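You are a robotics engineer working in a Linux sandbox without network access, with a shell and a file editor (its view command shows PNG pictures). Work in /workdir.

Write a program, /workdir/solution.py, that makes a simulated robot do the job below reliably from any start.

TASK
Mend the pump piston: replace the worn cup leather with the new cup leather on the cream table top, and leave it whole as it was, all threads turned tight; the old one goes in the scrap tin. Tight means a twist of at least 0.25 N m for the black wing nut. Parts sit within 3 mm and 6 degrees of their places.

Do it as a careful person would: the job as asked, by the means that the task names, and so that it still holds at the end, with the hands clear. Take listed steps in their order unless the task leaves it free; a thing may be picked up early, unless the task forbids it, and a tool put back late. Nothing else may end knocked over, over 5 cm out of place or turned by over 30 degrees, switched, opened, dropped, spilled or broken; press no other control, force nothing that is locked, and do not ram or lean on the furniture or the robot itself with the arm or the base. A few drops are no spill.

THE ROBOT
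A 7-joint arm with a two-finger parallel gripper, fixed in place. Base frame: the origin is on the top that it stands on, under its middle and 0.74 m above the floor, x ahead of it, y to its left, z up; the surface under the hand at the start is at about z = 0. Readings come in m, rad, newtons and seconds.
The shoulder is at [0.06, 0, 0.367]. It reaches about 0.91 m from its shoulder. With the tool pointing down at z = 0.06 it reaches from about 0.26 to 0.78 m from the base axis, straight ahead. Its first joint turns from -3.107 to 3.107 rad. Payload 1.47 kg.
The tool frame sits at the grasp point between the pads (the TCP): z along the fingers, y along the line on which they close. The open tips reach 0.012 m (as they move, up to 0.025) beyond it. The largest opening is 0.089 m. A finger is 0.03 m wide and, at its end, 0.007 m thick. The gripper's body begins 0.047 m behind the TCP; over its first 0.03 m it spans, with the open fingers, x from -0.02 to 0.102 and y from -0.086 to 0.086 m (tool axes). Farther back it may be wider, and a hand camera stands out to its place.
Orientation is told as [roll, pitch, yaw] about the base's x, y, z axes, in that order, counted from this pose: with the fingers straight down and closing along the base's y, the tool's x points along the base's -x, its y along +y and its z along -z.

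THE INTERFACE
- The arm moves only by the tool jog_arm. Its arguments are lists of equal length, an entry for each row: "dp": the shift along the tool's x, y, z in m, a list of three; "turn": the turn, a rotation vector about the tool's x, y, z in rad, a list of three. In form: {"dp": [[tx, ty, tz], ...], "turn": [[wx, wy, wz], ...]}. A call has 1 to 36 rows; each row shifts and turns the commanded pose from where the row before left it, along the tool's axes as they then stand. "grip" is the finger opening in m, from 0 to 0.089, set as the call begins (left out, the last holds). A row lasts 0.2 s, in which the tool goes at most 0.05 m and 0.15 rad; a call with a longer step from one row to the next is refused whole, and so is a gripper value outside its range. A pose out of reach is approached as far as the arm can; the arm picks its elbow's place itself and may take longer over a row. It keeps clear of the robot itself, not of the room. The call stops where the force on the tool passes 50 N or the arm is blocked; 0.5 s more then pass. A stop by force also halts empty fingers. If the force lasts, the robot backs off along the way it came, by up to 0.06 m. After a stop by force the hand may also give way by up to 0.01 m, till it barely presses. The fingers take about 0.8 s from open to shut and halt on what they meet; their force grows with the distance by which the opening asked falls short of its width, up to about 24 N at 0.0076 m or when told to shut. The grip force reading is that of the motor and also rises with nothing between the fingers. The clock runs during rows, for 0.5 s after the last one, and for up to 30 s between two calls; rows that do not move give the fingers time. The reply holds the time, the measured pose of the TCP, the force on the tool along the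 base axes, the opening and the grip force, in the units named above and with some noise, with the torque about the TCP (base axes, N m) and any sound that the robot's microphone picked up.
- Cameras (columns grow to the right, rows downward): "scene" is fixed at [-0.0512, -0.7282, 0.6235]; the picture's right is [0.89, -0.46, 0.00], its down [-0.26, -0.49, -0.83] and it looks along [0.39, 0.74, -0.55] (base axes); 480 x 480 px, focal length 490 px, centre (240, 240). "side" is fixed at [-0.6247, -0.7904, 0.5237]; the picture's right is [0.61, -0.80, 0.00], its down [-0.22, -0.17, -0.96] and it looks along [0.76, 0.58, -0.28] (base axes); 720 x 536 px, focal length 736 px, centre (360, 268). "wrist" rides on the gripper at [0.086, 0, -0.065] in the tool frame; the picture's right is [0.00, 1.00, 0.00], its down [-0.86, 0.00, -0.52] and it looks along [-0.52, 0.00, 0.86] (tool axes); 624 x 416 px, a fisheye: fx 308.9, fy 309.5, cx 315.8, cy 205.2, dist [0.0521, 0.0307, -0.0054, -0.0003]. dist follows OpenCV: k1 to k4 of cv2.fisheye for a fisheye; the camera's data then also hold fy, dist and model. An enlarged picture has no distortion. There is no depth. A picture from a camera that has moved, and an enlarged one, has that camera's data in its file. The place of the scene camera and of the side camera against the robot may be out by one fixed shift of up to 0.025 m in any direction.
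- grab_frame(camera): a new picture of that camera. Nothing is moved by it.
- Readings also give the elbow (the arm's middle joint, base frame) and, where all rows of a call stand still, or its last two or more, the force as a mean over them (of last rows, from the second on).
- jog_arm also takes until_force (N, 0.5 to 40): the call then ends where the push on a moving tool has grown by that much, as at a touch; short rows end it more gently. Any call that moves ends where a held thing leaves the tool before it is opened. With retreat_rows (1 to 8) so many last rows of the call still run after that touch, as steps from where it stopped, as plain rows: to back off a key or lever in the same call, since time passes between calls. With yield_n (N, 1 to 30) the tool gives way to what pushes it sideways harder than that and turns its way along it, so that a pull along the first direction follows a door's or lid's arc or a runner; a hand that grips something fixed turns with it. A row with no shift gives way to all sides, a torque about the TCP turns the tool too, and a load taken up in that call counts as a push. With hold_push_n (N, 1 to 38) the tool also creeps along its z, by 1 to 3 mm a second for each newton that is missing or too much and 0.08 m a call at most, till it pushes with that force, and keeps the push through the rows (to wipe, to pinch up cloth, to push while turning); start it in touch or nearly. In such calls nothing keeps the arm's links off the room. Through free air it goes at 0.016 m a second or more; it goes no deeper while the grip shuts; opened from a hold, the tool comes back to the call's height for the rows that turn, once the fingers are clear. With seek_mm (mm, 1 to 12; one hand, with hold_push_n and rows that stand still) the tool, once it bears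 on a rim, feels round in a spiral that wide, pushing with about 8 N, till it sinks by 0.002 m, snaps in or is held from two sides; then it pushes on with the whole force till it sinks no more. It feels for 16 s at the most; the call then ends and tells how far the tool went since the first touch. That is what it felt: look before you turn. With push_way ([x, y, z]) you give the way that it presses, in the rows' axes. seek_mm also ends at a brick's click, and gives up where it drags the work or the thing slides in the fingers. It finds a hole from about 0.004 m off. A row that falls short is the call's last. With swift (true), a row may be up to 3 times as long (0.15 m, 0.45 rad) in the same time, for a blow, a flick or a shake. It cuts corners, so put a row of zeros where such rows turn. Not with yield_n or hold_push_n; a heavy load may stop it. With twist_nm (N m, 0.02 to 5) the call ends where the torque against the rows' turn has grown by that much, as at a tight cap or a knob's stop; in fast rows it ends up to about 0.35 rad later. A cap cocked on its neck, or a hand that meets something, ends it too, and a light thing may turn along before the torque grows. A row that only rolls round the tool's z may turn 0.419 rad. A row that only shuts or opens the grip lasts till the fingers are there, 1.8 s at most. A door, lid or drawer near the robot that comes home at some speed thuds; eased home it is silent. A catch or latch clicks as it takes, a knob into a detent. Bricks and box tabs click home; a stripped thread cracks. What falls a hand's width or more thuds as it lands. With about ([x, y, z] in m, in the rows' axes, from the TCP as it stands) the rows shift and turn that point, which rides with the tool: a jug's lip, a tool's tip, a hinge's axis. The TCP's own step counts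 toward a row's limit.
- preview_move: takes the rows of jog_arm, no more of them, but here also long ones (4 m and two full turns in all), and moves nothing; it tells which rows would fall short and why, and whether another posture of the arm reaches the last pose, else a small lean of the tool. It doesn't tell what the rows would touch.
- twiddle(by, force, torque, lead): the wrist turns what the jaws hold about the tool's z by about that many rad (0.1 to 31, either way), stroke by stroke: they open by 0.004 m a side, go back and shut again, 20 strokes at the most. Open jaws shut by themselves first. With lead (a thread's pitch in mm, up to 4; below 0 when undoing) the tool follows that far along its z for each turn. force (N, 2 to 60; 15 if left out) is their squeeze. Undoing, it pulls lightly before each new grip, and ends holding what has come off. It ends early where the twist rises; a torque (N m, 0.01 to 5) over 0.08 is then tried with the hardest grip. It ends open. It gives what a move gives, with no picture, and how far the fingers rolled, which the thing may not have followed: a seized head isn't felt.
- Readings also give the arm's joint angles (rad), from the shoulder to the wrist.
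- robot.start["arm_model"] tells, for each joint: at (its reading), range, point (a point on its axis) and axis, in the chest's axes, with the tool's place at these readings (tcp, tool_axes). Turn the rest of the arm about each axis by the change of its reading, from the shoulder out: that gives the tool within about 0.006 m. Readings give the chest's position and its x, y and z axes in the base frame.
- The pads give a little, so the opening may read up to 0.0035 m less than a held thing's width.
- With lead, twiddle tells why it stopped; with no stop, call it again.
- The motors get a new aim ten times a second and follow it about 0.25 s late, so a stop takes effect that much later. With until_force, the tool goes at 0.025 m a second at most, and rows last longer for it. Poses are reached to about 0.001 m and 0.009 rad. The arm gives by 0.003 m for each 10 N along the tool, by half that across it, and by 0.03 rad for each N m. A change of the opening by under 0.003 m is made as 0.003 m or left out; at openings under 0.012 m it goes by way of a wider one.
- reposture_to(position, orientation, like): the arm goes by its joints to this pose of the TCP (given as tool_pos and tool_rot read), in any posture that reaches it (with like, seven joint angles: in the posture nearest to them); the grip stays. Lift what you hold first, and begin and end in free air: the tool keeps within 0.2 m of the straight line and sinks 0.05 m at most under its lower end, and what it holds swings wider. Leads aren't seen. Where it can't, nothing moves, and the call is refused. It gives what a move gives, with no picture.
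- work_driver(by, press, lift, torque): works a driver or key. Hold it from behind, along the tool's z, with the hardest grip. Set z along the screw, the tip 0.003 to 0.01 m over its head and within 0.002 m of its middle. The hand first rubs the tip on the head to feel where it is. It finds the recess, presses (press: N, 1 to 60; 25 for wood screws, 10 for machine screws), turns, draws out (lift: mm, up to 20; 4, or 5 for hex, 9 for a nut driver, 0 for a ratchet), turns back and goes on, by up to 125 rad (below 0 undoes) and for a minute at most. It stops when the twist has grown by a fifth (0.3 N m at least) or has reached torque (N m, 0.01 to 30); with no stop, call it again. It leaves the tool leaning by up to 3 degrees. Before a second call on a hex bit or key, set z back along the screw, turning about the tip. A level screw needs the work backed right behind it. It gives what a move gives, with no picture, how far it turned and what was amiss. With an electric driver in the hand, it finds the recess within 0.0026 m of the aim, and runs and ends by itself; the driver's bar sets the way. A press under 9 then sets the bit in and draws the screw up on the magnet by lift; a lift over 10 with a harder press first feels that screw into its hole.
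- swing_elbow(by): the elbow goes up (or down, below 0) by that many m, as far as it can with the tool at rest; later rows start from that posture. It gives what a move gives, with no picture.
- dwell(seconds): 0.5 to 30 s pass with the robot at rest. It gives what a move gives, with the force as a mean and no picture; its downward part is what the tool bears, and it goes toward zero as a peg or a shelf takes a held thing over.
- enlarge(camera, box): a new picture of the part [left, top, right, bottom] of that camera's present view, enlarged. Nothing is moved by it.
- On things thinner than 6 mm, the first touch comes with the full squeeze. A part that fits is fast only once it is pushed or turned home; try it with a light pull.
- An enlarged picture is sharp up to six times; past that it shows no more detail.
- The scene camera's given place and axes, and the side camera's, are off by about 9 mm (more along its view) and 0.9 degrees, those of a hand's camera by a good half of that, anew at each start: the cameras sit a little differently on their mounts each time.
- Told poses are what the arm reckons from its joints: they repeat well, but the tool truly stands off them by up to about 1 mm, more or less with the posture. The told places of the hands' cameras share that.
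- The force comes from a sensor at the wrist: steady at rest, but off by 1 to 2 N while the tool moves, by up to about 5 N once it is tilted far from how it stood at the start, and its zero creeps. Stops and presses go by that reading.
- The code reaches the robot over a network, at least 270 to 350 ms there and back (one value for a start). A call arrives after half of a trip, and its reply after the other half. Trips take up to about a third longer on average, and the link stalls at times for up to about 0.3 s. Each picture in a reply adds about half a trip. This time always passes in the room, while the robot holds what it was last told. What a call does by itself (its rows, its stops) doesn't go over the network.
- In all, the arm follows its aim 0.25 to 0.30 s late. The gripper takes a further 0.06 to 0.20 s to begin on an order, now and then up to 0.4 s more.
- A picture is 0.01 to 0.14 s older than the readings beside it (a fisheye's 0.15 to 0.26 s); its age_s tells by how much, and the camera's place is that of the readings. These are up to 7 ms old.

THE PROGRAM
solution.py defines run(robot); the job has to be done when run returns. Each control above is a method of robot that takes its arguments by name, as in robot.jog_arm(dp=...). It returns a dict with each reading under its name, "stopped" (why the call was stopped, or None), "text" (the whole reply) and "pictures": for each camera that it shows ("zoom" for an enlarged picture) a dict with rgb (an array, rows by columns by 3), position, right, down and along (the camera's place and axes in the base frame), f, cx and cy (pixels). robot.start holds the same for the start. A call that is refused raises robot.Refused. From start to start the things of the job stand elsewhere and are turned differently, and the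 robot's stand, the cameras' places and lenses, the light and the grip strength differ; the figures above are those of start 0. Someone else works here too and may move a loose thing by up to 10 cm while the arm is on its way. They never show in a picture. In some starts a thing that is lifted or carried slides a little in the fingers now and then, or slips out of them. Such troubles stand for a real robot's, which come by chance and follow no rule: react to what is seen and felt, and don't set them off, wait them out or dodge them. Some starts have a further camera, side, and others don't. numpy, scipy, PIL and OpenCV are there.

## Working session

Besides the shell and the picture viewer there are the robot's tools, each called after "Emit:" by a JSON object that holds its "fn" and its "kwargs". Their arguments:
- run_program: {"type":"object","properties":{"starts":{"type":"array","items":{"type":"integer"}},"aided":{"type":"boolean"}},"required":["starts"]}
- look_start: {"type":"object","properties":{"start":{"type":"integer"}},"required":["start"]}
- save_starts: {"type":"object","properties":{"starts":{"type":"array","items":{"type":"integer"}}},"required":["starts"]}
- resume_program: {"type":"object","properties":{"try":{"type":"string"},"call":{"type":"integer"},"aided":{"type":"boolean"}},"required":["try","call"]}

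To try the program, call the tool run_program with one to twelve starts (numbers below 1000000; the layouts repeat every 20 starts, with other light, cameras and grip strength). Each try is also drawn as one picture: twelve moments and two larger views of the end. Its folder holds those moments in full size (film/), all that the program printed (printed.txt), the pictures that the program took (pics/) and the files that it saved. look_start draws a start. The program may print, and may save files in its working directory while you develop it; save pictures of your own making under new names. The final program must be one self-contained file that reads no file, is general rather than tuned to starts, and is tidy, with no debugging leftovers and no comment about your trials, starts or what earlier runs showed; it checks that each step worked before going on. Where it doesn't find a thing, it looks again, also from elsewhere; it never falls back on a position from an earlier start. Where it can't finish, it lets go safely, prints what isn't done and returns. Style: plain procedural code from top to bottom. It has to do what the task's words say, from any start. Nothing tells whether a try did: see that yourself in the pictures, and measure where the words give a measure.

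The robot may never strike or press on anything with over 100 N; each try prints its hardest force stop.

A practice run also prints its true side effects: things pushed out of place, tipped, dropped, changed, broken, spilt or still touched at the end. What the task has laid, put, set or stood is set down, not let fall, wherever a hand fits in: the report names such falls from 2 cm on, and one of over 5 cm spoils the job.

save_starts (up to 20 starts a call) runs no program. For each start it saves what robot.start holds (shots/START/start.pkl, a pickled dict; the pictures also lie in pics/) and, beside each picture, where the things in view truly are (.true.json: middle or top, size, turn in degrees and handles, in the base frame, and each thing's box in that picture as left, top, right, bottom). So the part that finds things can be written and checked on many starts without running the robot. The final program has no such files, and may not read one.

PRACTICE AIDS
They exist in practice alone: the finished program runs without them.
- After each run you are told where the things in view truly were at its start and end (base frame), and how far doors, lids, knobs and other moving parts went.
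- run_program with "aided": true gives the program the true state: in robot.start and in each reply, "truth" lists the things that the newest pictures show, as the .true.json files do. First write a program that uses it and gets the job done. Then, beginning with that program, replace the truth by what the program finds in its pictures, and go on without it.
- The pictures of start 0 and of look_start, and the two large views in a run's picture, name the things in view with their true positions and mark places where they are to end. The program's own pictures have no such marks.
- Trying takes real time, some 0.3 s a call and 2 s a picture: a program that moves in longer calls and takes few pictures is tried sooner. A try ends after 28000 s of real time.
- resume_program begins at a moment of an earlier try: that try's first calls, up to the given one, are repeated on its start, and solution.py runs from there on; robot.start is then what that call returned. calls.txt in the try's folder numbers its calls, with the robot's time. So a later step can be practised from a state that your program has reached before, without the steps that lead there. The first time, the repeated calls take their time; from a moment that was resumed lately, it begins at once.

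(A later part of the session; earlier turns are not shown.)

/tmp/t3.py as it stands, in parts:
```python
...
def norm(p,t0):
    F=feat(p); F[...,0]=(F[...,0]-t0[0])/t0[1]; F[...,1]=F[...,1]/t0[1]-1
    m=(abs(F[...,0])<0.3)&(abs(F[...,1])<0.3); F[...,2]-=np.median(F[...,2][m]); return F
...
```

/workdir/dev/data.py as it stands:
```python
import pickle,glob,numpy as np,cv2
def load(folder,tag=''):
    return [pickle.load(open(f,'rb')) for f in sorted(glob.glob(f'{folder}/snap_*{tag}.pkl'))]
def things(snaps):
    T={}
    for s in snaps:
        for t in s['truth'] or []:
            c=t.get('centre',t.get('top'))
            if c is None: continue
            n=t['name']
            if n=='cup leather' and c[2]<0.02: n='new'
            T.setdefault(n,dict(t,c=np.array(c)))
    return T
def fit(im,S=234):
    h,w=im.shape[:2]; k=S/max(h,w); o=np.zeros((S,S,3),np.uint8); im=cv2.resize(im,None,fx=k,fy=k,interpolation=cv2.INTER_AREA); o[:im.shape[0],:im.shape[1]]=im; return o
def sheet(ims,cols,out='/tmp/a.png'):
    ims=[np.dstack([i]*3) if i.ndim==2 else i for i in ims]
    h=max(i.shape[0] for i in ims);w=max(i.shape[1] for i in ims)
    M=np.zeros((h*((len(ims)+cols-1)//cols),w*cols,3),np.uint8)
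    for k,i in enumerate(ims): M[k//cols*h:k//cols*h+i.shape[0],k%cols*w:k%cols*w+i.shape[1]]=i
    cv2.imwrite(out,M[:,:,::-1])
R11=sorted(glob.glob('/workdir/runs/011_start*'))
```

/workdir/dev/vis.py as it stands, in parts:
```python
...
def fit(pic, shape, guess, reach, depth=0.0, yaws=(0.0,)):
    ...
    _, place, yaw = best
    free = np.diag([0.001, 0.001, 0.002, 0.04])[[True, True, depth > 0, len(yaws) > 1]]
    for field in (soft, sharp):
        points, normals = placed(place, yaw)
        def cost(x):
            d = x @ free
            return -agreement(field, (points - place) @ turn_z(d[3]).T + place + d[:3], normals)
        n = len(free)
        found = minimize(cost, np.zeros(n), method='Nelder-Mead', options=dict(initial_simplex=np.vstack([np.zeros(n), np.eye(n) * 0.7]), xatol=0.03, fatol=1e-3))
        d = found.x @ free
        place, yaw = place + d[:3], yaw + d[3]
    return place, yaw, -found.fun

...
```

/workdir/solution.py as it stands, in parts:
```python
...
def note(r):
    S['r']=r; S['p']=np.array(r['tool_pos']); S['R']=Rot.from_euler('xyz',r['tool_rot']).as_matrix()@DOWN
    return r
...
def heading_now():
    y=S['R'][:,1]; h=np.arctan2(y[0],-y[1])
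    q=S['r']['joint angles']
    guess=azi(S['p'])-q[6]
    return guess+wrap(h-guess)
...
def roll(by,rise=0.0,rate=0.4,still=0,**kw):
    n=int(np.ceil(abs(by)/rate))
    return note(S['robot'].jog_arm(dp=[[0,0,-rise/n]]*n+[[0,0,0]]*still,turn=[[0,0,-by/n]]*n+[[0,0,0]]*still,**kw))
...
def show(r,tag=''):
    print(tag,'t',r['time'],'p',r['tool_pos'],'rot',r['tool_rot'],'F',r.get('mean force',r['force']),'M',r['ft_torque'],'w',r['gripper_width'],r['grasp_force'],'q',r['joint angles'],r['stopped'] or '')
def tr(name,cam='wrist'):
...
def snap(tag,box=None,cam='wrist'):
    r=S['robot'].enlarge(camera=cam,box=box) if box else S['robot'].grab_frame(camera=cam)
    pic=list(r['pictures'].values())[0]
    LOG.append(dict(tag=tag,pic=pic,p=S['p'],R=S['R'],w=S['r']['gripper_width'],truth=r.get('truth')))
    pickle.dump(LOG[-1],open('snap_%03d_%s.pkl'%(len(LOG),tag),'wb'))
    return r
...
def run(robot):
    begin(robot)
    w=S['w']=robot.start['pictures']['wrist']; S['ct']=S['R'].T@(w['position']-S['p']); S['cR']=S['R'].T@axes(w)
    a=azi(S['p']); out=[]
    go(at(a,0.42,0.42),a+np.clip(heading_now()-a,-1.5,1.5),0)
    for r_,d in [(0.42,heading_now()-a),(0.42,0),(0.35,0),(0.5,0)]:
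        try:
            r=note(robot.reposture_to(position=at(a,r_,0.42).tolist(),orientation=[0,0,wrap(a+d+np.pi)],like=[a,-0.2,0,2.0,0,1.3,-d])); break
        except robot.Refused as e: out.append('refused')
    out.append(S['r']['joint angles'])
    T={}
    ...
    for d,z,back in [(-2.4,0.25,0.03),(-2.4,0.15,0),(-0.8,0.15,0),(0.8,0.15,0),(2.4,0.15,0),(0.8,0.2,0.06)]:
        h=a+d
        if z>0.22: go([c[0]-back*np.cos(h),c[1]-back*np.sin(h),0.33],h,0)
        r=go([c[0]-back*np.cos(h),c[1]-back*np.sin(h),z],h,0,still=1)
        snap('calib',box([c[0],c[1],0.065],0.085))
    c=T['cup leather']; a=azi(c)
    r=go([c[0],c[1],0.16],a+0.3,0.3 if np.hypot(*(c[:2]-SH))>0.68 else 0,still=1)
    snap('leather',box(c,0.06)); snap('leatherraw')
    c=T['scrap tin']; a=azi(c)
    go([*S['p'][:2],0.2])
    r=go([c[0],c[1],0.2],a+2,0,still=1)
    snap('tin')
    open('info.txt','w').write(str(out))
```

View /tmp/a.png

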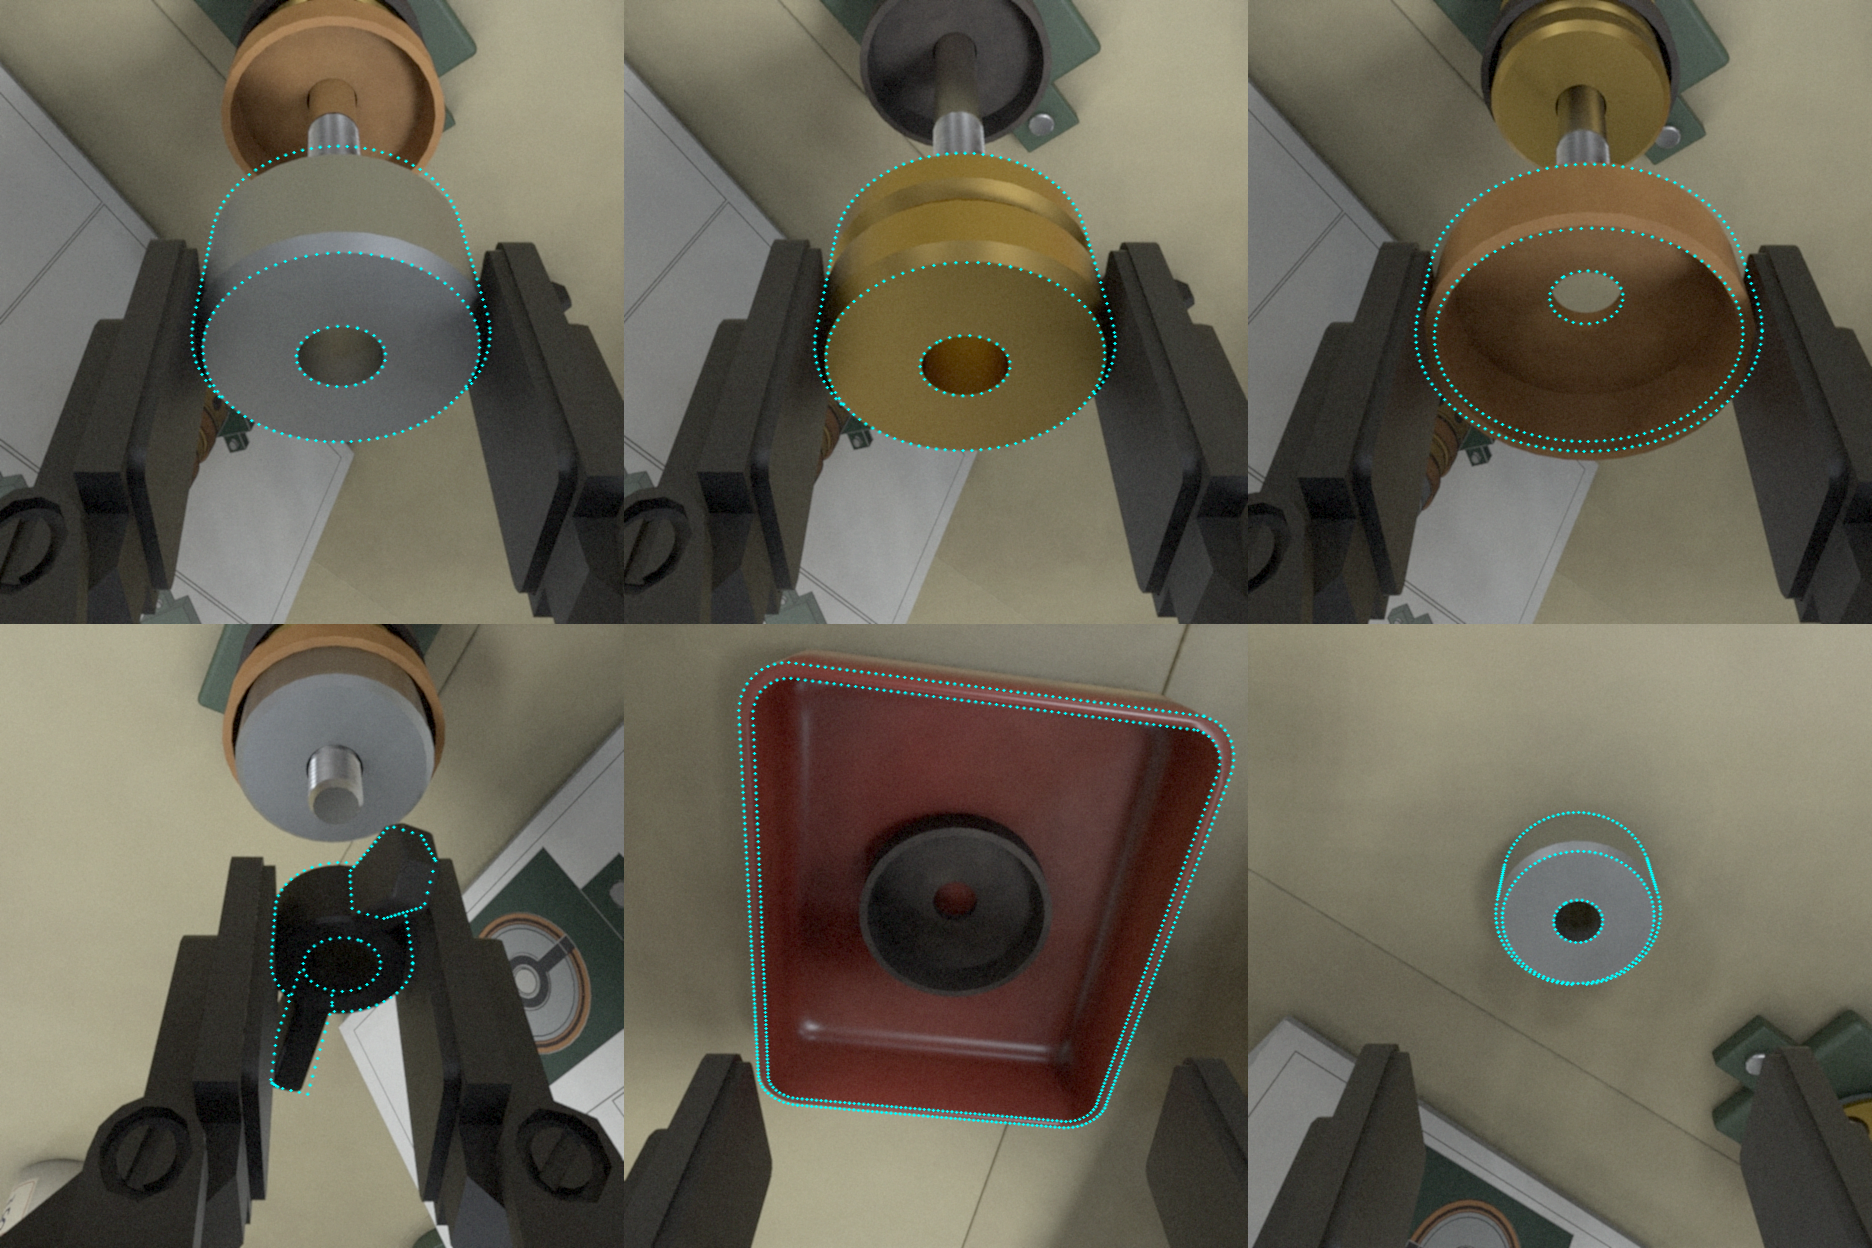

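```bash
cd /workdir && cat > dev/main.py <<'E'
"""Mend the pump piston: take it apart, swap the worn cup leather for the new one and screw it together again.

All things are found with the wrist camera: roughly by colour, then exactly by fitting their outlines.
A hand pose is a TCP position, a heading (where the camera side points) and a lean (fingers toward that side).
"""
from types import SimpleNamespace

import cv2
import numpy as np
from scipy.optimize import least_squares, minimize
from scipy.spatial.transform import Rotation

UP = np.array([0.0, 0.0, 1.0])
FLAT = np.array([1.0, 1.0, 0.0])
DOWNWARD = np.diag([-1.0, 1.0, -1.0])
SHOULDER = np.array([0.06, 0.0, 0.0])
REST = [0.0] * 6

CARRY = 0.18            # TCP height at which a held part clears the rod
HIGH = 0.32             # TCP height that clears everything on the table
ROD_TOP = 0.112
THREAD_START = 0.108    # height of the nut's foot where its thread takes
HALF_PITCH = 0.000875
HUB_FLAT = np.pi / 8    # the hub has flats at this angle to the wings
TIGHT = 0.7             # N m
TIN_FLOOR = 0.004
SURVEYS = [(0.42, (-1.35, -0.72, -0.09, 0.54, 1.17)), (0.52, (-1.9, -1.05, -0.4, 0.25, 0.9, 1.7))]

st = SimpleNamespace()


class Unfinished(Exception):
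    """A step could not be done."""


# ---------------------------------------------------------------- the things

def turned(*rings):
    """Corner points of a round convex solid with the given (radius, height) rings."""
    a = np.linspace(0, 2 * np.pi, 48, endpoint=False)
    return np.vstack([np.c_[r * np.cos(a), r * np.sin(a), np.full_like(a, z)] for r, z in rings])


def slab(x, y, corner, z):
    """Corner points of a level rectangle with round corners."""
    a = np.linspace(0, 2 * np.pi, 24, endpoint=False) + np.pi / 24
    return np.c_[np.sign(np.cos(a)) * (x - corner) + corner * np.cos(a),
                 np.sign(np.sin(a)) * (y - corner) + corner * np.sin(a), np.full_like(a, z)]


def disc(height):
    return [turned((0.0066, height)), turned((0.021, height)), turned((0.023, height - 0.002), (0.023, 0.002))]


# Shapes are lists of convex solids, the upper ones first, with the foot at z = 0.
WING = np.array([(x, y, z) for y in (-0.0026, 0.0026)
                 for x, z in [(0.011, 0.002), (0.026, 0.008), (0.028, 0.016), (0.023, 0.02), (0.011, 0.011)]])
NUT = [turned((0.0063, 0.012)), WING, WING * [-1, 1, 1], turned((0.0115, 0.012), (0.0115, 0))]
CUP = [turned((0.0065, 0.004)), turned((0.025, 0.015)), turned((0.028, 0.015), (0.028, 0.003), (0.025, 0))]
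TIN = [slab(0.062, 0.052, 0.009, 0.035), slab(0.065, 0.055, 0.012, 0.035)]
PISTON = [turned((0.005, 0.112), (0.006, 0.111)), *[solid + 0.098 * UP for solid in NUT[1:]],
          turned((0.021, 0.098)), turned((0.023, 0.096)), turned((0.028, 0.085), (0.028, 0.073)),
          turned((0.028, 0.055), (0.028, 0.043)), turned((0.026, 0.04), (0.026, 0.016))]

# Patterns are lists of rings: colour, height, inner and outer radius, share of the ring in that colour.
PISTON_PATTERN = [('green', 0.016, 0.028, 0.04, 0.5), ('tan', 0.08, 0.02, 0.03, 0.4),
                  ('thing', 0.1, 0, 0.018, 1), ('table', 0, 0.08, 0.09, 0.9)]


def part(name, shape, colour, width, held, tips, seat):
    """A loose part: its width free and in the grip, the finger tips' height over its foot, its seat on the rod."""
    height = max(solid[:, 2].max() for solid in shape)
    pattern = [(colour, 0.8 * height, 0.008, width / 2, 0.8), ('ground', 0, 0.038, 0.046, 1)]
    return SimpleNamespace(name=name, shape=shape, pattern=pattern, width=width, held=held, tips=tips, seat=seat,
                           radius=0.028, height=height, place=None, yaw=0.0)


def make_things():
    st.nut = part('wing nut', NUT, 'grey', 0.026, 0.0212, 0.0028, 0.098)
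    st.keeper = part('iron keeper', disc(0.024), 'grey', 0.046, 0.0458, 0.0135, 0.074)
    st.upper = part('upper leather', CUP, 'tan', 0.056, 0.051, 0.006, 0.070)
    st.spacer = part('brass spacer', disc(0.026), 'brass', 0.046, 0.0458, 0.0135, 0.044)
    st.worn = part('worn leather', CUP, 'dark', 0.056, 0.051, 0.007, 0.040)
    st.new = part('new leather', CUP, 'tan', 0.056, 0.051, 0.007, 0.040)
    st.tin = SimpleNamespace(name='scrap tin', shape=TIN, radius=0.08, height=0.035, place=None, yaw=0.0,
                             pattern=[('red', 0.02, 0, 0.064, 0.95), ('table', 0, 0.095, 0.105, 1)])
    st.things = [st.nut, st.keeper, st.upper, st.spacer, st.worn, st.new, st.tin]


# ---------------------------------------------------------------- geometry and motion

def wrap(angle, period=2 * np.pi):
    return (angle + period / 2) % period - period / 2


def rotation(vector):
    return Rotation.from_rotvec(vector).as_matrix()


def apart(a, b):
    """Level distance."""
    return np.linalg.norm((a - b)[..., :2], axis=-1)


def azimuth(point):
    return np.arctan2(point[..., 1] - SHOULDER[1], point[..., 0] - SHOULDER[0])


def around(angle, radius, z):
    return SHOULDER + [radius * np.cos(angle), radius * np.sin(angle), z]


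def at_height(point, z):
    return point * FLAT + z * UP


def hand_axes(heading, lean=0.0):
    return rotation((heading + np.pi) * UP) @ DOWNWARD @ rotation([0, lean, 0])


def tips_beyond(opening):
    """How far the finger tips reach past the TCP; they swing on an arc."""
    return np.sqrt(0.055 ** 2 - (opening / 2 - 0.009) ** 2) - 0.03


def note(reply):
    """Keep the readings of a reply; tell whether the call ran to its end."""
    st.reply = reply
    st.pos = np.array(reply['tool_pos'])
    st.axes = Rotation.from_euler('xyz', reply['tool_rot']).as_matrix() @ DOWNWARD
    st.opening = reply['gripper_width']
    roughly = azimuth(st.pos) - reply['joint angles'][6]
    st.heading = roughly + wrap(np.arctan2(st.axes[0, 1], -st.axes[1, 1]) - roughly)
    st.lean = np.arctan2(st.axes[2, 0], -st.axes[2, 2])
    return not reply.get('stopped')


def jog(rows, **options):
    """Run rows of [shift, turn] in the tool's axes."""
    rows = np.array(rows, float)
    for first in range(0, len(rows), 36):
        some = rows[first:first + 36]
        if not note(st.robot.jog_arm(dp=some[:, :3].tolist(), turn=some[:, 3:].tolist(), **options)):
            return False
    return True


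def set_grip(opening):
    jog([REST] * 2, grip=opening)


def line_to(goal, shares):
    """Points of the straight way to a goal, bent outward where it would pass close to the base."""
    points = st.pos + np.outer(shares, goal - st.pos)
    least = np.interp(shares, [0, 1], [min(apart(p, SHOULDER), 0.27) for p in (st.pos, goal)])
    stretch = np.maximum(least / apart(points, SHOULDER), 1)
    return points + (points - SHOULDER) * FLAT * (stretch - 1)[:, None]


def move(goal, heading=None, lean=None, step=0.04, **options):
    """Go to a hand pose; tell whether nothing stopped the move."""
    heading = st.heading if heading is None else heading
    lean = st.lean if lean is None else lean
    swings = st.heading - azimuth(st.pos), heading - azimuth(goal)

    def poses(count):
        shares = np.linspace(0, 1, count + 1)
        points = line_to(goal, shares)
        return points, azimuth(points) + np.interp(shares, [0, 1], swings), np.interp(shares, [0, 1], [st.lean, lean])

    points, headings, leans = poses(100)
    count = 100 * max(np.linalg.norm(np.diff(points, axis=0), axis=1).max() / step,
                      np.hypot(np.diff(headings), np.diff(leans)).max() / 0.13)
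    rows, pos, axes = [], st.pos, st.axes
    for point, *angles in list(zip(*poses(int(count) + 1)))[1:]:
        rows.append([*(point - pos) @ axes, *Rotation.from_matrix(axes.T @ hand_axes(*angles)).as_rotvec()])
        pos, axes = point, hand_axes(*angles)
    return jog(rows + [REST], **options)


def settle(goal, heading, lean):
    """Take out what a longer move has left over."""
    for _ in range(2):
        if np.linalg.norm(st.pos - goal) < 0.0007:
            return
        move(goal, heading, lean)


def feel_to(goal, heading=None, lean=None):
    """Go slowly toward a goal; tell whether something was touched."""
    return not move(goal, heading, lean, step=0.005, until_force=4)


def rise(z=CARRY):
    if st.pos[2] < z - 0.005:
        move(at_height(st.pos, z))


def travel(goal, heading, lean=0.0, **options):
    """Go to a pose at carrying height or above, over whatever is tall; tell whether the hand got there."""
    rise()
    way = line_to(goal, np.linspace(0, 1, 30))
    between = way[(apart(way, st.pos) > 0.05) & (apart(way, goal) > 0.05)]
    if len(between) and free_space(between - 0.04 * UP).min() < 0.005 and min(st.pos[2], goal[2]) < HIGH - 0.01:
        rise(HIGH)
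        move(at_height(goal, max(goal[2], HIGH)), heading, lean)
    return move(goal, heading, lean, **options) and np.linalg.norm(st.pos - goal) < 0.01


def take_working_posture():
    """Bring the elbow up, so that the wrist can roll far both ways wherever the hand is."""
    side = azimuth(st.pos)
    move(around(side, 0.42, 0.42), side + np.clip(st.heading - side, -1.5, 1.5), 0.0, grip=0.089)
    for radius, swing in [(0.42, st.heading - side), (0.42, 0.0), (0.35, 0.0), (0.5, 0.0)]:
        try:
            note(st.robot.reposture_to(position=around(side, radius, 0.42).tolist(),
                                       orientation=[0, 0, wrap(side + swing + np.pi)],
                                       like=[side, -0.2, 0, 2.0, 0, 1.3, -swing]))
            return
        except st.robot.Refused:
            continue


# ---------------------------------------------------------------- pictures

def camera(pic, mount):
    """True place and axes of the wrist camera, given how it sits on its mount (shift and turn)."""
    axes = np.array([pic['right'], pic['down'], pic['along']]).T
    return pic['position'] + axes @ mount[:3], axes @ rotation(mount[3:])


def project(pic, points):
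    eye, axes = camera(pic, st.mount)
    x, y, z = np.moveaxis((points - eye) @ axes, -1, 0)
    if 'dist' in pic:
        side = np.hypot(x, y) + 1e-9
        angle = np.minimum(np.arctan2(side, z), 1.5)
        scale = angle * np.polyval([*pic['dist'][::-1], 1], angle ** 2) / side
    else:
        scale = 1 / np.maximum(z, 1e-3)
    return np.stack([pic['cx'] + pic['f'] * x * scale, pic['cy'] + pic.get('fy', pic['f']) * y * scale], -1)


def sample(image, pic, points):
    """What an image of a picture's size holds where the points show; zero outside it."""
    pixels = project(pic, points).astype(np.float32)
    values = cv2.remap(image, pixels.reshape(-1, pixels.shape[-2], 2), None, cv2.INTER_LINEAR)
    return values.reshape(pixels.shape[:-1] + image.shape[2:])


def picture():
    return st.robot.grab_frame(camera='wrist')['pictures']['wrist']


def close_up(point, radius):
    """An enlarged picture of the surroundings of a point."""
    lens = st.robot.start['pictures']['wrist']
    shift, axes = st.axes @ st.camera_shift, st.axes @ st.camera_axes
    now = dict(lens, position=st.pos + shift, right=axes[:, 0], down=axes[:, 1], along=axes[:, 2])
    pixels = project(now, point + radius * np.vstack([axes.T[:2], -axes.T[:2]]))
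    size = np.array(lens['rgb'].shape[1::-1])
    box = np.r_[np.clip(pixels.min(0), 0, size - 40), np.clip(pixels.max(0), 40, size)]
    return st.robot.enlarge(camera='wrist', box=[int(v) for v in box])['pictures']['zoom']


def tints(pic):
    """Redness, yellowness and lightness of each pixel, on a log scale."""
    log = np.log(cv2.GaussianBlur(pic['rgb'].astype(np.float32), (0, 0), 1.0) + 3)
    return np.dstack([log[..., 0] - log[..., 1], log[..., 1] - log[..., 2], log.mean(2)])


def learn_table_colour(pics):
    near = np.array([around(a, r, 0) for a in np.arange(-1.5, 1.3, 0.04) for r in np.arange(0.2, 0.52, 0.01)])
    red, yellow, light = np.vstack([sample(tints(pic), pic, near) for pic in pics]).T
    cream = (abs(red - 0.08) < 0.22) & (yellow > 0.1) & (yellow < 0.6) & (light > 3.3)
    if cream.sum() < 100:
        raise Unfinished('the table top was not found')
    st.table = np.median(red[cream]), np.median(yellow[cream])


def colours(pic):
    """Masks of the colours that matter, judged against the table's colour."""
    red, yellow, light = np.moveaxis(tints(pic), -1, 0)
    red, yellow = (red - st.table[0]) / st.table[1], yellow / st.table[1] - 1
    cream = (abs(red) < 0.45) & (yellow > -0.33) & (yellow < 0.5)
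    light = light - (np.median(light[cream]) if cream.any() else 0)
    table = cream & (light > -1.1)
    scarlet = (red > 1.2) & (yellow < 0.4)
    masks = dict(table=table, thing=~table, red=scarlet, ground=table | scarlet,
                 solid=~table & (red < 0.45) & ((yellow < 0.5) | (red < 0)),
                 tan=(red > 0.7) & (yellow > 0.45) & (yellow < 1.7 * red),
                 brass=(yellow > 0.9) & (yellow > 1.7 * red) & (red > -0.1),
                 green=(red < -0.3) & (yellow > -0.8) & (light < -0.2),
                 grey=(yellow < -0.5) & (abs(red) < 0.7),
                 dark=(light < -0.9) & (red < 1.1) & (yellow < 0.4))
    return {name: cv2.medianBlur(mask.astype(np.float32), 3) for name, mask in masks.items()}


def candidates(pics, pattern, centre, span, cell=0.004):
    """Places on the table around a centre that look like a colour pattern, the best first."""
    steps = np.arange(-span, span, cell)
    grid = centre * FLAT + np.dstack(np.meshgrid(steps, steps, [0.0]))
    scores = []
    for pic in pics:
        masks, score = colours(pic), 1.0
        for colour, z, inner, outer, share in pattern:
            size = int(outer / cell)
            radii = np.hypot(*np.mgrid[-size:size + 1, -size:size + 1]) * cell
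            ring = ((radii >= inner) & (radii <= outer)).astype(np.float32)
            shown = cv2.filter2D(sample(masks[colour], pic, grid + z * UP), -1, ring / ring.sum())
            score = score * (np.minimum(shown / share, 1) + 0.1 * shown) / 1.1
        scores.append(score)
    score = np.max(scores, 0) + 0.3 * np.sum(scores, 0)
    score[(apart(grid, SHOULDER) > 0.87) | (apart(grid, SHOULDER) < 0.12)] = 0
    found = []
    while len(found) < 5 and score.max() > 0.35:
        found.append(grid.reshape(-1, 3)[score.argmax()])
        score[apart(grid, found[-1]) < 0.045] = 0
    return found


def outline(pic, solids):
    """Points on the visible outlines of convex solids, and the doubled direction of their normals in the picture."""
    points, normals, hulls = [], [], []
    for solid in solids:
        pixels = project(pic, solid).astype(np.float32)
        a = cv2.convexHull(pixels, returnPoints=False)[:, 0]
        b = np.roll(a, -1)
        run_up = np.r_[0, np.cumsum(np.linalg.norm(solid[b] - solid[a], axis=1))]
        marks = np.arange(0, run_up[-1], 0.0015)
        k = np.searchsorted(run_up, marks, 'right') - 1
        spots = solid[a[k]] + (solid[b[k]] - solid[a[k]]) * ((marks - run_up[k]) / np.diff(run_up)[k])[:, None]
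        seen = np.array([all(cv2.pointPolygonTest(hull, tuple(pixel), True) < -1.5 for hull in hulls)
                         for pixel in project(pic, spots)])
        twice = 2 * np.arctan2(*(pixels[b[k]] - pixels[a[k]]).T[::-1])
        points.append(spots[seen])
        normals.append(-np.c_[np.cos(twice), np.sin(twice)][seen])
        hulls.append(pixels[a])
    return np.vstack(points), np.vstack(normals)


def edges(pic):
    """The doubled direction of each pixel's gradient; its length is near 1 on a clear edge of any contrast."""
    log = cv2.GaussianBlur(np.log(pic['rgb'].astype(np.float32) + 12), (0, 0), 1.3)
    dy, dx = np.gradient(log, axis=(0, 1))
    power = (dx * dx + dy * dy).sum(2) + 0.035 ** 2
    return np.dstack([(dx * dx - dy * dy).sum(2) / power, 2 * (dx * dy).sum(2) / power])


def fit(pic, shape, guess, spans, axis=UP, angles=(0.0,)):
    """Fit a shape's outline to a picture: shifted by up to the span vectors, turned about an axis by about one of
    the angles. Gives its place, its angle and the share of the outline that lies on edges."""
    sharp = edges(pic)
    soft = cv2.GaussianBlur(sharp, (0, 0), 0.0007 * pic['f'] / np.linalg.norm(guess - pic['position']))

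    def placed(place, angle):
        return outline(pic, [solid @ rotation(angle * axis).T + place for solid in shape])

    def agreement(field, points, normals):
        return (sample(field, pic, points) * normals).sum(-1).mean(-1)

    spans = np.array(spans)
    lengths = np.linalg.norm(spans, axis=1)
    shares = [np.linspace(-1, 1, 2 * int(np.ceil(length / 0.002)) + 1) for length in lengths]
    shifts = np.stack(np.meshgrid(*shares), -1).reshape(-1, len(spans)) @ spans
    trials = []
    for angle in angles:
        points, normals = placed(guess, angle)
        scores = agreement(soft, points[::3] + shifts[:, None], normals[::3])
        trials.append((scores.max(), angle, guess + shifts[scores.argmax()]))
    _, angle, place = max(trials, key=lambda trial: trial[0])

    freedom = np.c_[0.001 * spans / lengths[:, None], np.zeros(len(spans))]
    if len(angles) > 1:
        freedom = np.vstack([freedom, [0, 0, 0, 0.04]])
    simplex = np.vstack([np.zeros(len(freedom)), 0.7 * np.eye(len(freedom))])
    for field in (soft, sharp):
        points, normals = placed(place, angle)

        def misfit(x):
            change = x @ freedom
            return -agreement(field, (points - place) @ rotation(change[3] * axis).T + place + change[:3], normals)

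        best = minimize(misfit, simplex[0], method='Nelder-Mead',
                        options=dict(initial_simplex=simplex, xatol=0.03, fatol=0.001))
        place, angle = place + best.x @ freedom[:, :3], angle + best.x @ freedom[:, 3]
    return place, angle, -best.fun


def box(level, depth=0.0):
    """Span vectors for a fit."""
    return [span for span in np.diag([level, level, depth]) if span.any()]


# ---------------------------------------------------------------- room for the hand

def survey(radius, azimuths):
    """Pictures from high above all parts of the table."""
    rise(HIGH)
    pics = []
    for side in sorted(azimuths, reverse=bool(azimuth(st.pos) > 0)):
        move(around(side, radius, 0.42), side, 0.55, grip=0.089)
        pics.append(picture())
    return pics


def map_room(pics):
    """Keep, for each survey picture, how far each pixel is from anything solid and from anything but bare table."""
    masks = [colours(pic) for pic in pics]
    hand = cv2.dilate(np.min([mask['thing'] * (1 - mask['red']) for mask in masks], 0), np.ones((9, 9))) > 0

    def distance(mask):
        blocked = cv2.morphologyEx((mask > 0) * np.uint8(1) * ~hand, cv2.MORPH_OPEN, np.ones((3, 3)))
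        return cv2.distanceTransform(1 - blocked, cv2.DIST_L2, 5)

    st.room = [(pic, np.dstack([~hand, distance(mask['solid']), distance(mask['thing'])]).astype(np.float32))
               for pic, mask in zip(pics, masks)]


def seen_clear(points, layer, unseen):
    """The widest clear cone round each point that any survey picture shows."""
    widest = np.full(points.shape[:-1], -1.0)
    for pic, layers in st.room:
        values = sample(layers, pic, points)
        cone = values[..., layer] / pic['f'] * np.linalg.norm(points - pic['position'], axis=-1)
        widest = np.where(values[..., 0] > 0.99, np.maximum(widest, cone), widest)
    return np.where(widest < 0, unseen, widest)


def free_space(points):
    return seen_clear(points, 1, 0.05)


def gap_to(points, place, radius, height):
    """Distance from points to an upright cylinder."""
    side, over = apart(points, place) - radius, points[..., 2] - place[2] - height
    return np.hypot(np.maximum(side, 0), np.maximum(over, 0)) + np.minimum(np.maximum(side, over), 0)


def hand_spheres(opening):
    """The hand as spheres: x, y, z in the tool's axes and radius."""
    half, tips = opening / 2, tips_beyond(opening)
    finger = [(0.01, half + 0.004, tips - 0.005, 0.005), (-0.01, half + 0.004, tips - 0.005, 0.005),
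              (0.008, half + 0.008, tips - 0.03, 0.009), (-0.008, half + 0.008, tips - 0.03, 0.009),
              (0, half + 0.024, -0.045, 0.018), (0, 0.05, -0.075, 0.026), (0.08, 0.02, -0.07, 0.024)]
    return np.array([*finger, *(np.array(finger) * [1, -1, 1, 1]), (0.04, 0, -0.075, 0.028), (0, 0, -0.12, 0.045)])


def stance(tcp, opening, ignore=(), headings=None, shun=()):
    """The heading and lean that reach a TCP position with the most room round the hand, and how cramped that is."""
    side = azimuth(tcp)
    swings = np.arange(-2.4, 2.41, 0.15) if headings is None else wrap(np.array(headings) - side)
    choices = np.array([(side + swing, lean) for swing in swings for lean in (0, 0.15, 0.3, 0.45)])
    axes = np.array([hand_axes(*choice) for choice in choices])
    spheres = hand_spheres(opening)
    centres = tcp + spheres[:, :3] @ axes.transpose(0, 2, 1)
    gaps = [free_space(centres), gap_to(centres, SHOULDER, 0.11, 0.1), gap_to(centres, SHOULDER, 0.08, 0.5)]
    gaps += [gap_to(centres, thing.place, thing.radius, thing.height)
             for thing in st.things if thing.place is not None and not any(thing is other for other in ignore)]
    cramp = (np.maximum(1 - (np.min(gaps, 0) - spheres[:, 3]) / 0.025, 0) ** 2).sum(1)
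    stretch = np.linalg.norm(tcp - 0.247 * axes[:, :, 2] - around(side, 0.076, 0.367), axis=1)
    swing = abs(choices[:, 0] - side)
    cost = cramp + 2000 * np.maximum(stretch - 0.625, 0) + 8 * choices[:, 1] + 0.1 * swing + 100 * (swing > 2.6)
    for heading in shun:
        cost += 5 * (abs(wrap(choices[:, 0] - heading, np.pi)) < 0.4)
    return *choices[cost.argmin()], cost.min()


def free_spot(item):
    """A spot of bare table near the piston where the hand can set a part down and take it up again."""
    spots = np.array([around(a, r, 0) for a in np.arange(-1.7, 1.5, 0.05) for r in np.arange(0.27, 0.6, 0.02)])
    taken = [(thing.place, thing.radius + 0.01) for thing in st.things if thing is not item]
    taken += [(st.rod, 0.06)] + [(spot, 0.05) for spot in st.bad_spots]
    room = np.min([seen_clear(spots, 2, 0.0)] + [apart(spots, place) - radius for place, radius in taken], 0)
    worth = np.minimum(room, 0.09) - 0.1 * apart(spots, st.rod)
    best = spots[np.argsort(-worth)[:12]]
    return min(best, key=lambda spot: round(stance(spot + 0.03 * UP, 0.072, [item])[2]))


# ---------------------------------------------------------------- finding things

def calibrate(views):
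    """The rod's place and the camera's seat on its mount that explain where the piston showed in each view."""
    def misfit(x):
        errors = [x[2:5] / 0.005, x[5:] / 0.007]
        for pic, shown in views:
            eye, axes = camera(pic, x[2:])
            error, ray = (np.r_[x[:2], 0.09] - eye) @ axes - shown, shown / np.linalg.norm(shown)
            errors.append((error - 0.75 * ray * (error @ ray)) / 0.0002)
        return np.concatenate(errors)

    best = least_squares(misfit, np.r_[st.rod[:2], st.mount], x_scale=0.001, loss='soft_l1').x
    st.rod, st.mount = np.r_[best[:2], 0], best[2:]


def measure_piston(guess):
    """Look at what may be the piston from above and from all round; tell whether it is the piston."""
    st.rod, st.mount, views = guess, np.zeros(6), []
    for swing, z in [(-2.1, HIGH), (-2.1, 0.155), (-0.7, 0.155), (0.7, 0.155), (2.1, 0.155), (0.0, 0.22)]:
        heading = azimuth(st.rod) + swing
        back = 0.04 if z > 0.2 else 0
        move(at_height(st.rod, z) - back * hand_axes(heading)[:, 0], heading, 0.0)
        pic = close_up(st.rod + 0.065 * UP, 0.085)
        if views:
            place, yaw, score = fit(pic, PISTON, st.rod, box(0.014, 0.012), angles=st.nut.yaw + np.array([-0.05, 0.05]))
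        else:
            place, yaw, score = fit(pic, PISTON, st.rod, box(0.024, 0.006), angles=np.arange(0, np.pi, 0.2))
        if score > 0.5:
            eye, axes = camera(pic, st.mount)
            views.append((pic, (place + 0.09 * UP - eye) @ axes))
            st.nut.yaw = yaw
            calibrate(views)
        elif not views:
            return False
    return len(views) >= 4


def find_everything():
    pics = []
    for radius, azimuths in SURVEYS:
        pics += survey(radius, azimuths)
        learn_table_colour(pics)
        map_room(pics)
        if st.worn.place is None and any(map(measure_piston, candidates(pics, PISTON_PATTERN, SHOULDER, 0.86)[:3])):
            for item in (st.nut, st.keeper, st.upper, st.spacer, st.worn):
                item.place = st.rod + item.seat * UP
        if st.worn.place is not None:
            for thing in (st.tin, st.new):
                thing.place = next(iter(sightings(thing, pics, SHOULDER, 0.86)), None)
        missing = [thing.name for thing in st.things if thing.place is None]
        if not missing:
            return
    raise Unfinished('not found: ' + ', '.join(missing))


def sightings(thing, pics, centre, span):
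    """Where pictures show something like a thing, apart from the places of the other parts."""
    others = [st.rod] + [other.place for other in st.things[:-1] if other is not thing and other.place is not None]
    return [spot for spot in candidates(pics, thing.pattern, centre, span)
            if thing is st.tin or all(apart(spot, other) > 0.03 for other in others)]


def on_rod(item):
    return apart(item.place, st.rod) < 0.005


def look_at(thing, spot, reach):
    """Look closely for a thing near a spot and note its place; tell whether it is there."""
    threaded = apart(spot, st.rod) < 0.005
    headings = [azimuth(st.rod) - np.pi / 2] if threaded else None
    heading, lean, _ = stance(spot + 0.03 * UP, 0.072, [thing, st.hand, st.tin], headings)
    if apart(st.pos, spot) < 0.02:
        heading, lean = st.heading, st.lean
    travel(at_height(spot, CARRY + 0.04 * (thing is st.tin)), heading, lean)
    angles = np.arange(0, np.pi, 0.1) if thing is st.nut or thing is st.tin else (0.0,)
    if threaded:
        guess = st.rod + (thing.seat + ROD_TOP) / 2 * UP
        spans = box(0.001, (ROD_TOP - thing.seat) / 2)
    else:
        guess, spans = at_height(spot, 0), box(reach, 0.002)
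    pic = close_up(guess + thing.height / 2 * UP, thing.radius + 0.03)
    place, yaw, score = fit(pic, thing.shape, guess, spans, angles=angles)
    if score < 0.45 or threaded and place[2] < thing.seat - 0.004:
        return False
    thing.place, thing.yaw = at_height(st.rod if threaded else place, place[2]), yaw
    return True


def locate(thing):
    """Find a thing anew: where it last was, then round about there, then on the whole table."""
    last = thing.place
    if look_at(thing, last, 0.014):
        return
    side = azimuth(last)
    travel(around(side, np.clip(apart(last, SHOULDER), 0.3, 0.6), HIGH), side, 0.3)
    if any(look_at(thing, spot, 0.014) for spot in sightings(thing, [picture()], last, 0.25)[:2]):
        return
    if thing is not st.tin and look_at(thing, st.rod, 0):
        return
    for radius, azimuths in SURVEYS if st.hand is None else []:
        if any(look_at(thing, spot, 0.014) for spot in sightings(thing, survey(radius, azimuths), SHOULDER, 0.86)):
            return
    raise Unfinished(f'the {thing.name} was not found')


# ---------------------------------------------------------------- taking and setting down

def holding():
    """Tell whether the part is still between the fingers; if not, note where it left them."""
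    item = st.hand
    if item is not None and st.opening < item.held - 0.008:
        item.place, st.hand = at_height(st.pos, 0), None
        set_grip(0.072)
    return st.hand is not None


def take_hold(item):
    """Note how a part sits in the fingers that have shut on it; tell whether they did."""
    if abs(st.opening - item.held) > 0.004:
        return False
    st.hand = item
    st.grip_foot = (item.place - st.pos) @ st.axes
    st.grip_axes = st.axes.T @ rotation(item.yaw * UP)
    return True


def let_go(item):
    st.hand = None
    set_grip(item.width + 0.016)
    rise()


def grip_pose(item, heading, lean):
    """The TCP position at which the pads' ends take a part."""
    pads = item.place + (item.tips + 0.004 + 0.008 * np.sin(lean)) * UP
    return pads - (tips_beyond(item.held) - 0.004) * hand_axes(heading, lean)[:, 2]


def pick_up(item, shun):
    opening = item.width + 0.016
    if on_rod(item):
        heading, lean = azimuth(st.rod) - np.pi / 2, 0.0
    else:
        headings = item.yaw - HUB_FLAT + np.array([0, np.pi]) if item is st.nut else None
        heading, lean, _ = stance(grip_pose(item, 0, 0), opening, [item], headings, shun)
        shun.append(heading)
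    goal = grip_pose(item, heading, lean)
    if not travel(at_height(goal, CARRY), heading, lean, grip=opening):
        return False
    move(at_height(goal, min(goal[2] + 0.035, CARRY)), heading, lean)
    if feel_to(goal, heading, lean) and st.pos[2] > goal[2] + 0.002:
        return False
    settle(goal, heading, lean)
    set_grip(0.0)
    return take_hold(item)


def check_grip():
    """See how the part now sits in the fingers; tell whether it was made out."""
    item = st.hand
    squash = min(st.opening / item.width, 1) if item.shape is CUP else 1
    oval = np.diag([2 - squash ** 0.5, squash, 1]) if item.shape is CUP else st.grip_axes.T @ st.grip_axes
    upright = st.axes @ st.grip_axes
    across = st.axes[:, 1]
    if item.shape is CUP:
        upright = np.c_[np.cross(across, upright[:, 2]), across, upright[:, 2]]
    shape = [(solid - item.height / 2 * UP) @ (upright @ oval).T for solid in item.shape]
    middle = st.pos + st.axes @ st.grip_foot + item.height / 2 * upright[:, 2]
    spans = st.axes.T * [[0.014], [0.001], [0.012]]
    middle, pitch, score = fit(close_up(middle, 0.052), shape, middle, spans, across, np.arange(-0.6, 0.61, 0.1))
    if score < 0.3:
        return False
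    st.grip_axes = rotation([0, pitch, 0]) @ st.grip_axes
    st.grip_foot = (middle - st.pos) @ st.axes - item.height / 2 * st.grip_axes[:, 2]
    return True


def level_lean():
    """The lean at which the held part is upright."""
    return np.arctan2(st.grip_axes[0, 2], -st.grip_axes[2, 2])


def foot_pose(foot, heading, lean):
    """The TCP position that brings the held part's foot to a point."""
    return foot - hand_axes(heading, lean) @ st.grip_foot


def foot_now():
    return st.pos + st.axes @ st.grip_foot


def set_down(spot, heading, lean):
    """Carry the held part to a spot and stand it there; tell whether it stands."""
    item = st.hand
    travel(at_height(foot_pose(spot, heading, lean), CARRY), heading, lean)
    if not holding():
        return False
    if check_grip() and apart(spot, SHOULDER) < 0.65:
        lean = np.clip(level_lean(), -0.5, 0.5)
    move(foot_pose(spot + 0.045 * UP, heading, lean), heading, lean)
    touched = holding() and feel_to(foot_pose(spot - 0.008 * UP, heading, lean), heading, lean)
    if not holding():
        return False
    if not touched or foot_now()[2] > spot[2] + 0.012:
        st.bad_spots.append(spot)
        rise()
        return False
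    item.place = at_height(foot_now(), spot[2])
    let_go(item)
    return True


def park():
    """Stand the held part on a free spot of the table."""
    for _ in range(4):
        spot = free_spot(st.hand)
        heading, lean, _ = stance(spot + 0.03 * UP, 0.072, [st.hand])
        if set_down(spot, heading, lean):
            return True
        if not holding():
            return False
    raise Unfinished(f'there was no free spot for the {st.hand.name}')


def put_in_tin():
    for _ in range(3):
        locate(st.tin)
        if not holding():
            return False
        spot = at_height(st.tin.place, TIN_FLOOR)
        headings = st.tin.yaw + np.pi / 2 + np.array([0, -0.4, 0.4, np.pi, np.pi - 0.4, np.pi + 0.4])
        heading, lean, _ = stance(spot + 0.04 * UP, 0.072, [st.tin, st.hand], headings)
        if set_down(spot, heading, lean):
            return True
        if not holding():
            return False
    raise Unfinished('the worn leather could not be set down in the tin')


def slide_onto_rod(seat, heading):
    """Thread the held part on the rod, down to a seat; tell whether it got there."""
    item = st.hand
    travel(at_height(foot_pose(st.rod, heading, 0.0), CARRY), heading)
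    if not holding():
        return False
    seen = check_grip()
    lean = level_lean()
    usual = tips_beyond(item.held) + item.tips
    if not seen or abs(lean) > 0.12 or abs(st.grip_foot[0]) > 0.008 or abs(st.grip_foot[2] - usual) > 0.005:
        return False
    over = foot_pose(st.rod + (ROD_TOP + 0.005) * UP, heading, lean)
    move(over, heading, lean)
    settle(over, heading, lean)
    for _ in range(3):
        feel_to(at_height(st.pos, st.pos[2] - foot_now()[2] + seat - 0.004))
        if not holding() or foot_now()[2] < seat + 0.0025:
            break
        jog([REST] * 3, hold_push_n=7, seek_mm=4, push_way=(-st.axes[2]).tolist())
    if not holding():
        return False
    item.place = at_height(st.rod, foot_now()[2])
    return item.place[2] < seat + (0.0025 if item is st.nut else 0.008)


# ---------------------------------------------------------------- the wing nut

def stroke(angle, count):
    """Rows that turn the nut (anticlockwise from above is positive) and follow its thread."""
    return [[0, 0, -HALF_PITCH * angle / np.pi / count, 0, 0, -angle / count]] * count


def pull(distance):
    return [[0, 0, -distance, 0, 0, 0]] + [REST] * 3


def upward_force():
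    return st.reply.get('mean force', st.reply['force'])[2]


def reach_for_nut(heading):
    """With open fingers, roll round the nut to a heading and centre on it."""
    angle = heading - st.heading
    jog([REST] + [[0, 0, 0, 0, 0, -angle / 9]] * 9, grip=0.068)
    goal = grip_pose(st.nut, heading, 0.0)
    move(goal, heading, 0.0)
    settle(goal, heading, 0.0)
    jog([REST] * 2)


def unscrew():
    """Turn the nut off the rod in half turns; tell whether it ended up in the fingers."""
    nut, side = st.nut, azimuth(st.rod)
    end = side + np.pi / 2
    heading = side - 0.6 + wrap(nut.yaw + HUB_FLAT - side + 0.6, np.pi)
    travel(at_height(st.rod, CARRY), heading, grip=0.068)
    if feel_to(grip_pose(nut, heading, 0.0), heading, 0.0):
        return False
    for _ in range(24):
        reach_for_nut(heading)
        idle = upward_force()
        ran = jog([REST] + stroke(end - heading, 10) + pull(0.003), grip=0.0)
        nut.place, nut.yaw = nut.place + HALF_PITCH * (end - heading) / np.pi * UP, end - HUB_FLAT
        if not ran or abs(st.opening - nut.held) > 0.003:
            return False
        if upward_force() > idle - 3:
            nut.place = nut.place + 0.003 * UP
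            return take_hold(nut)
        jog([REST, [0, 0, 0.003, 0, 0, 0]], grip=0.068)
        heading = end - np.pi
    raise Unfinished('the wing nut did not come off')


def start_thread(end):
    """Press the held nut on the rod and turn it to a heading; tell whether its thread has taken."""
    down = -st.axes[2]
    angle = st.heading - end
    count = int(abs(angle) / 0.13) + 1
    jog([[0, 0, 0, *(down * angle / count)]] * count, hold_push_n=5, push_way=down.tolist(),
        about=((at_height(st.rod, st.pos[2]) - st.pos) @ st.axes).tolist())
    jog(pull(0.005))
    taken = upward_force() < st.idle - 3.5
    jog([[0, 0, 0.004, 0, 0, 0]])
    return taken


def twist():
    return st.reply['ft_torque'][2] - st.idle_twist


def screw_on():
    """Put the held nut on the rod and turn it down tight; tell whether it is."""
    nut, side = st.nut, azimuth(st.rod)
    first, last = side + np.pi / 2, side - np.pi / 2
    wings = st.axes @ st.grip_axes[:, 0]
    offset = wrap(np.arctan2(wings[1], wings[0]) - st.heading, np.pi) - HUB_FLAT
    st.idle, st.idle_twist = upward_force(), st.reply['ft_torque'][2]
    if not slide_onto_rod(THREAD_START, first - offset):
        return False
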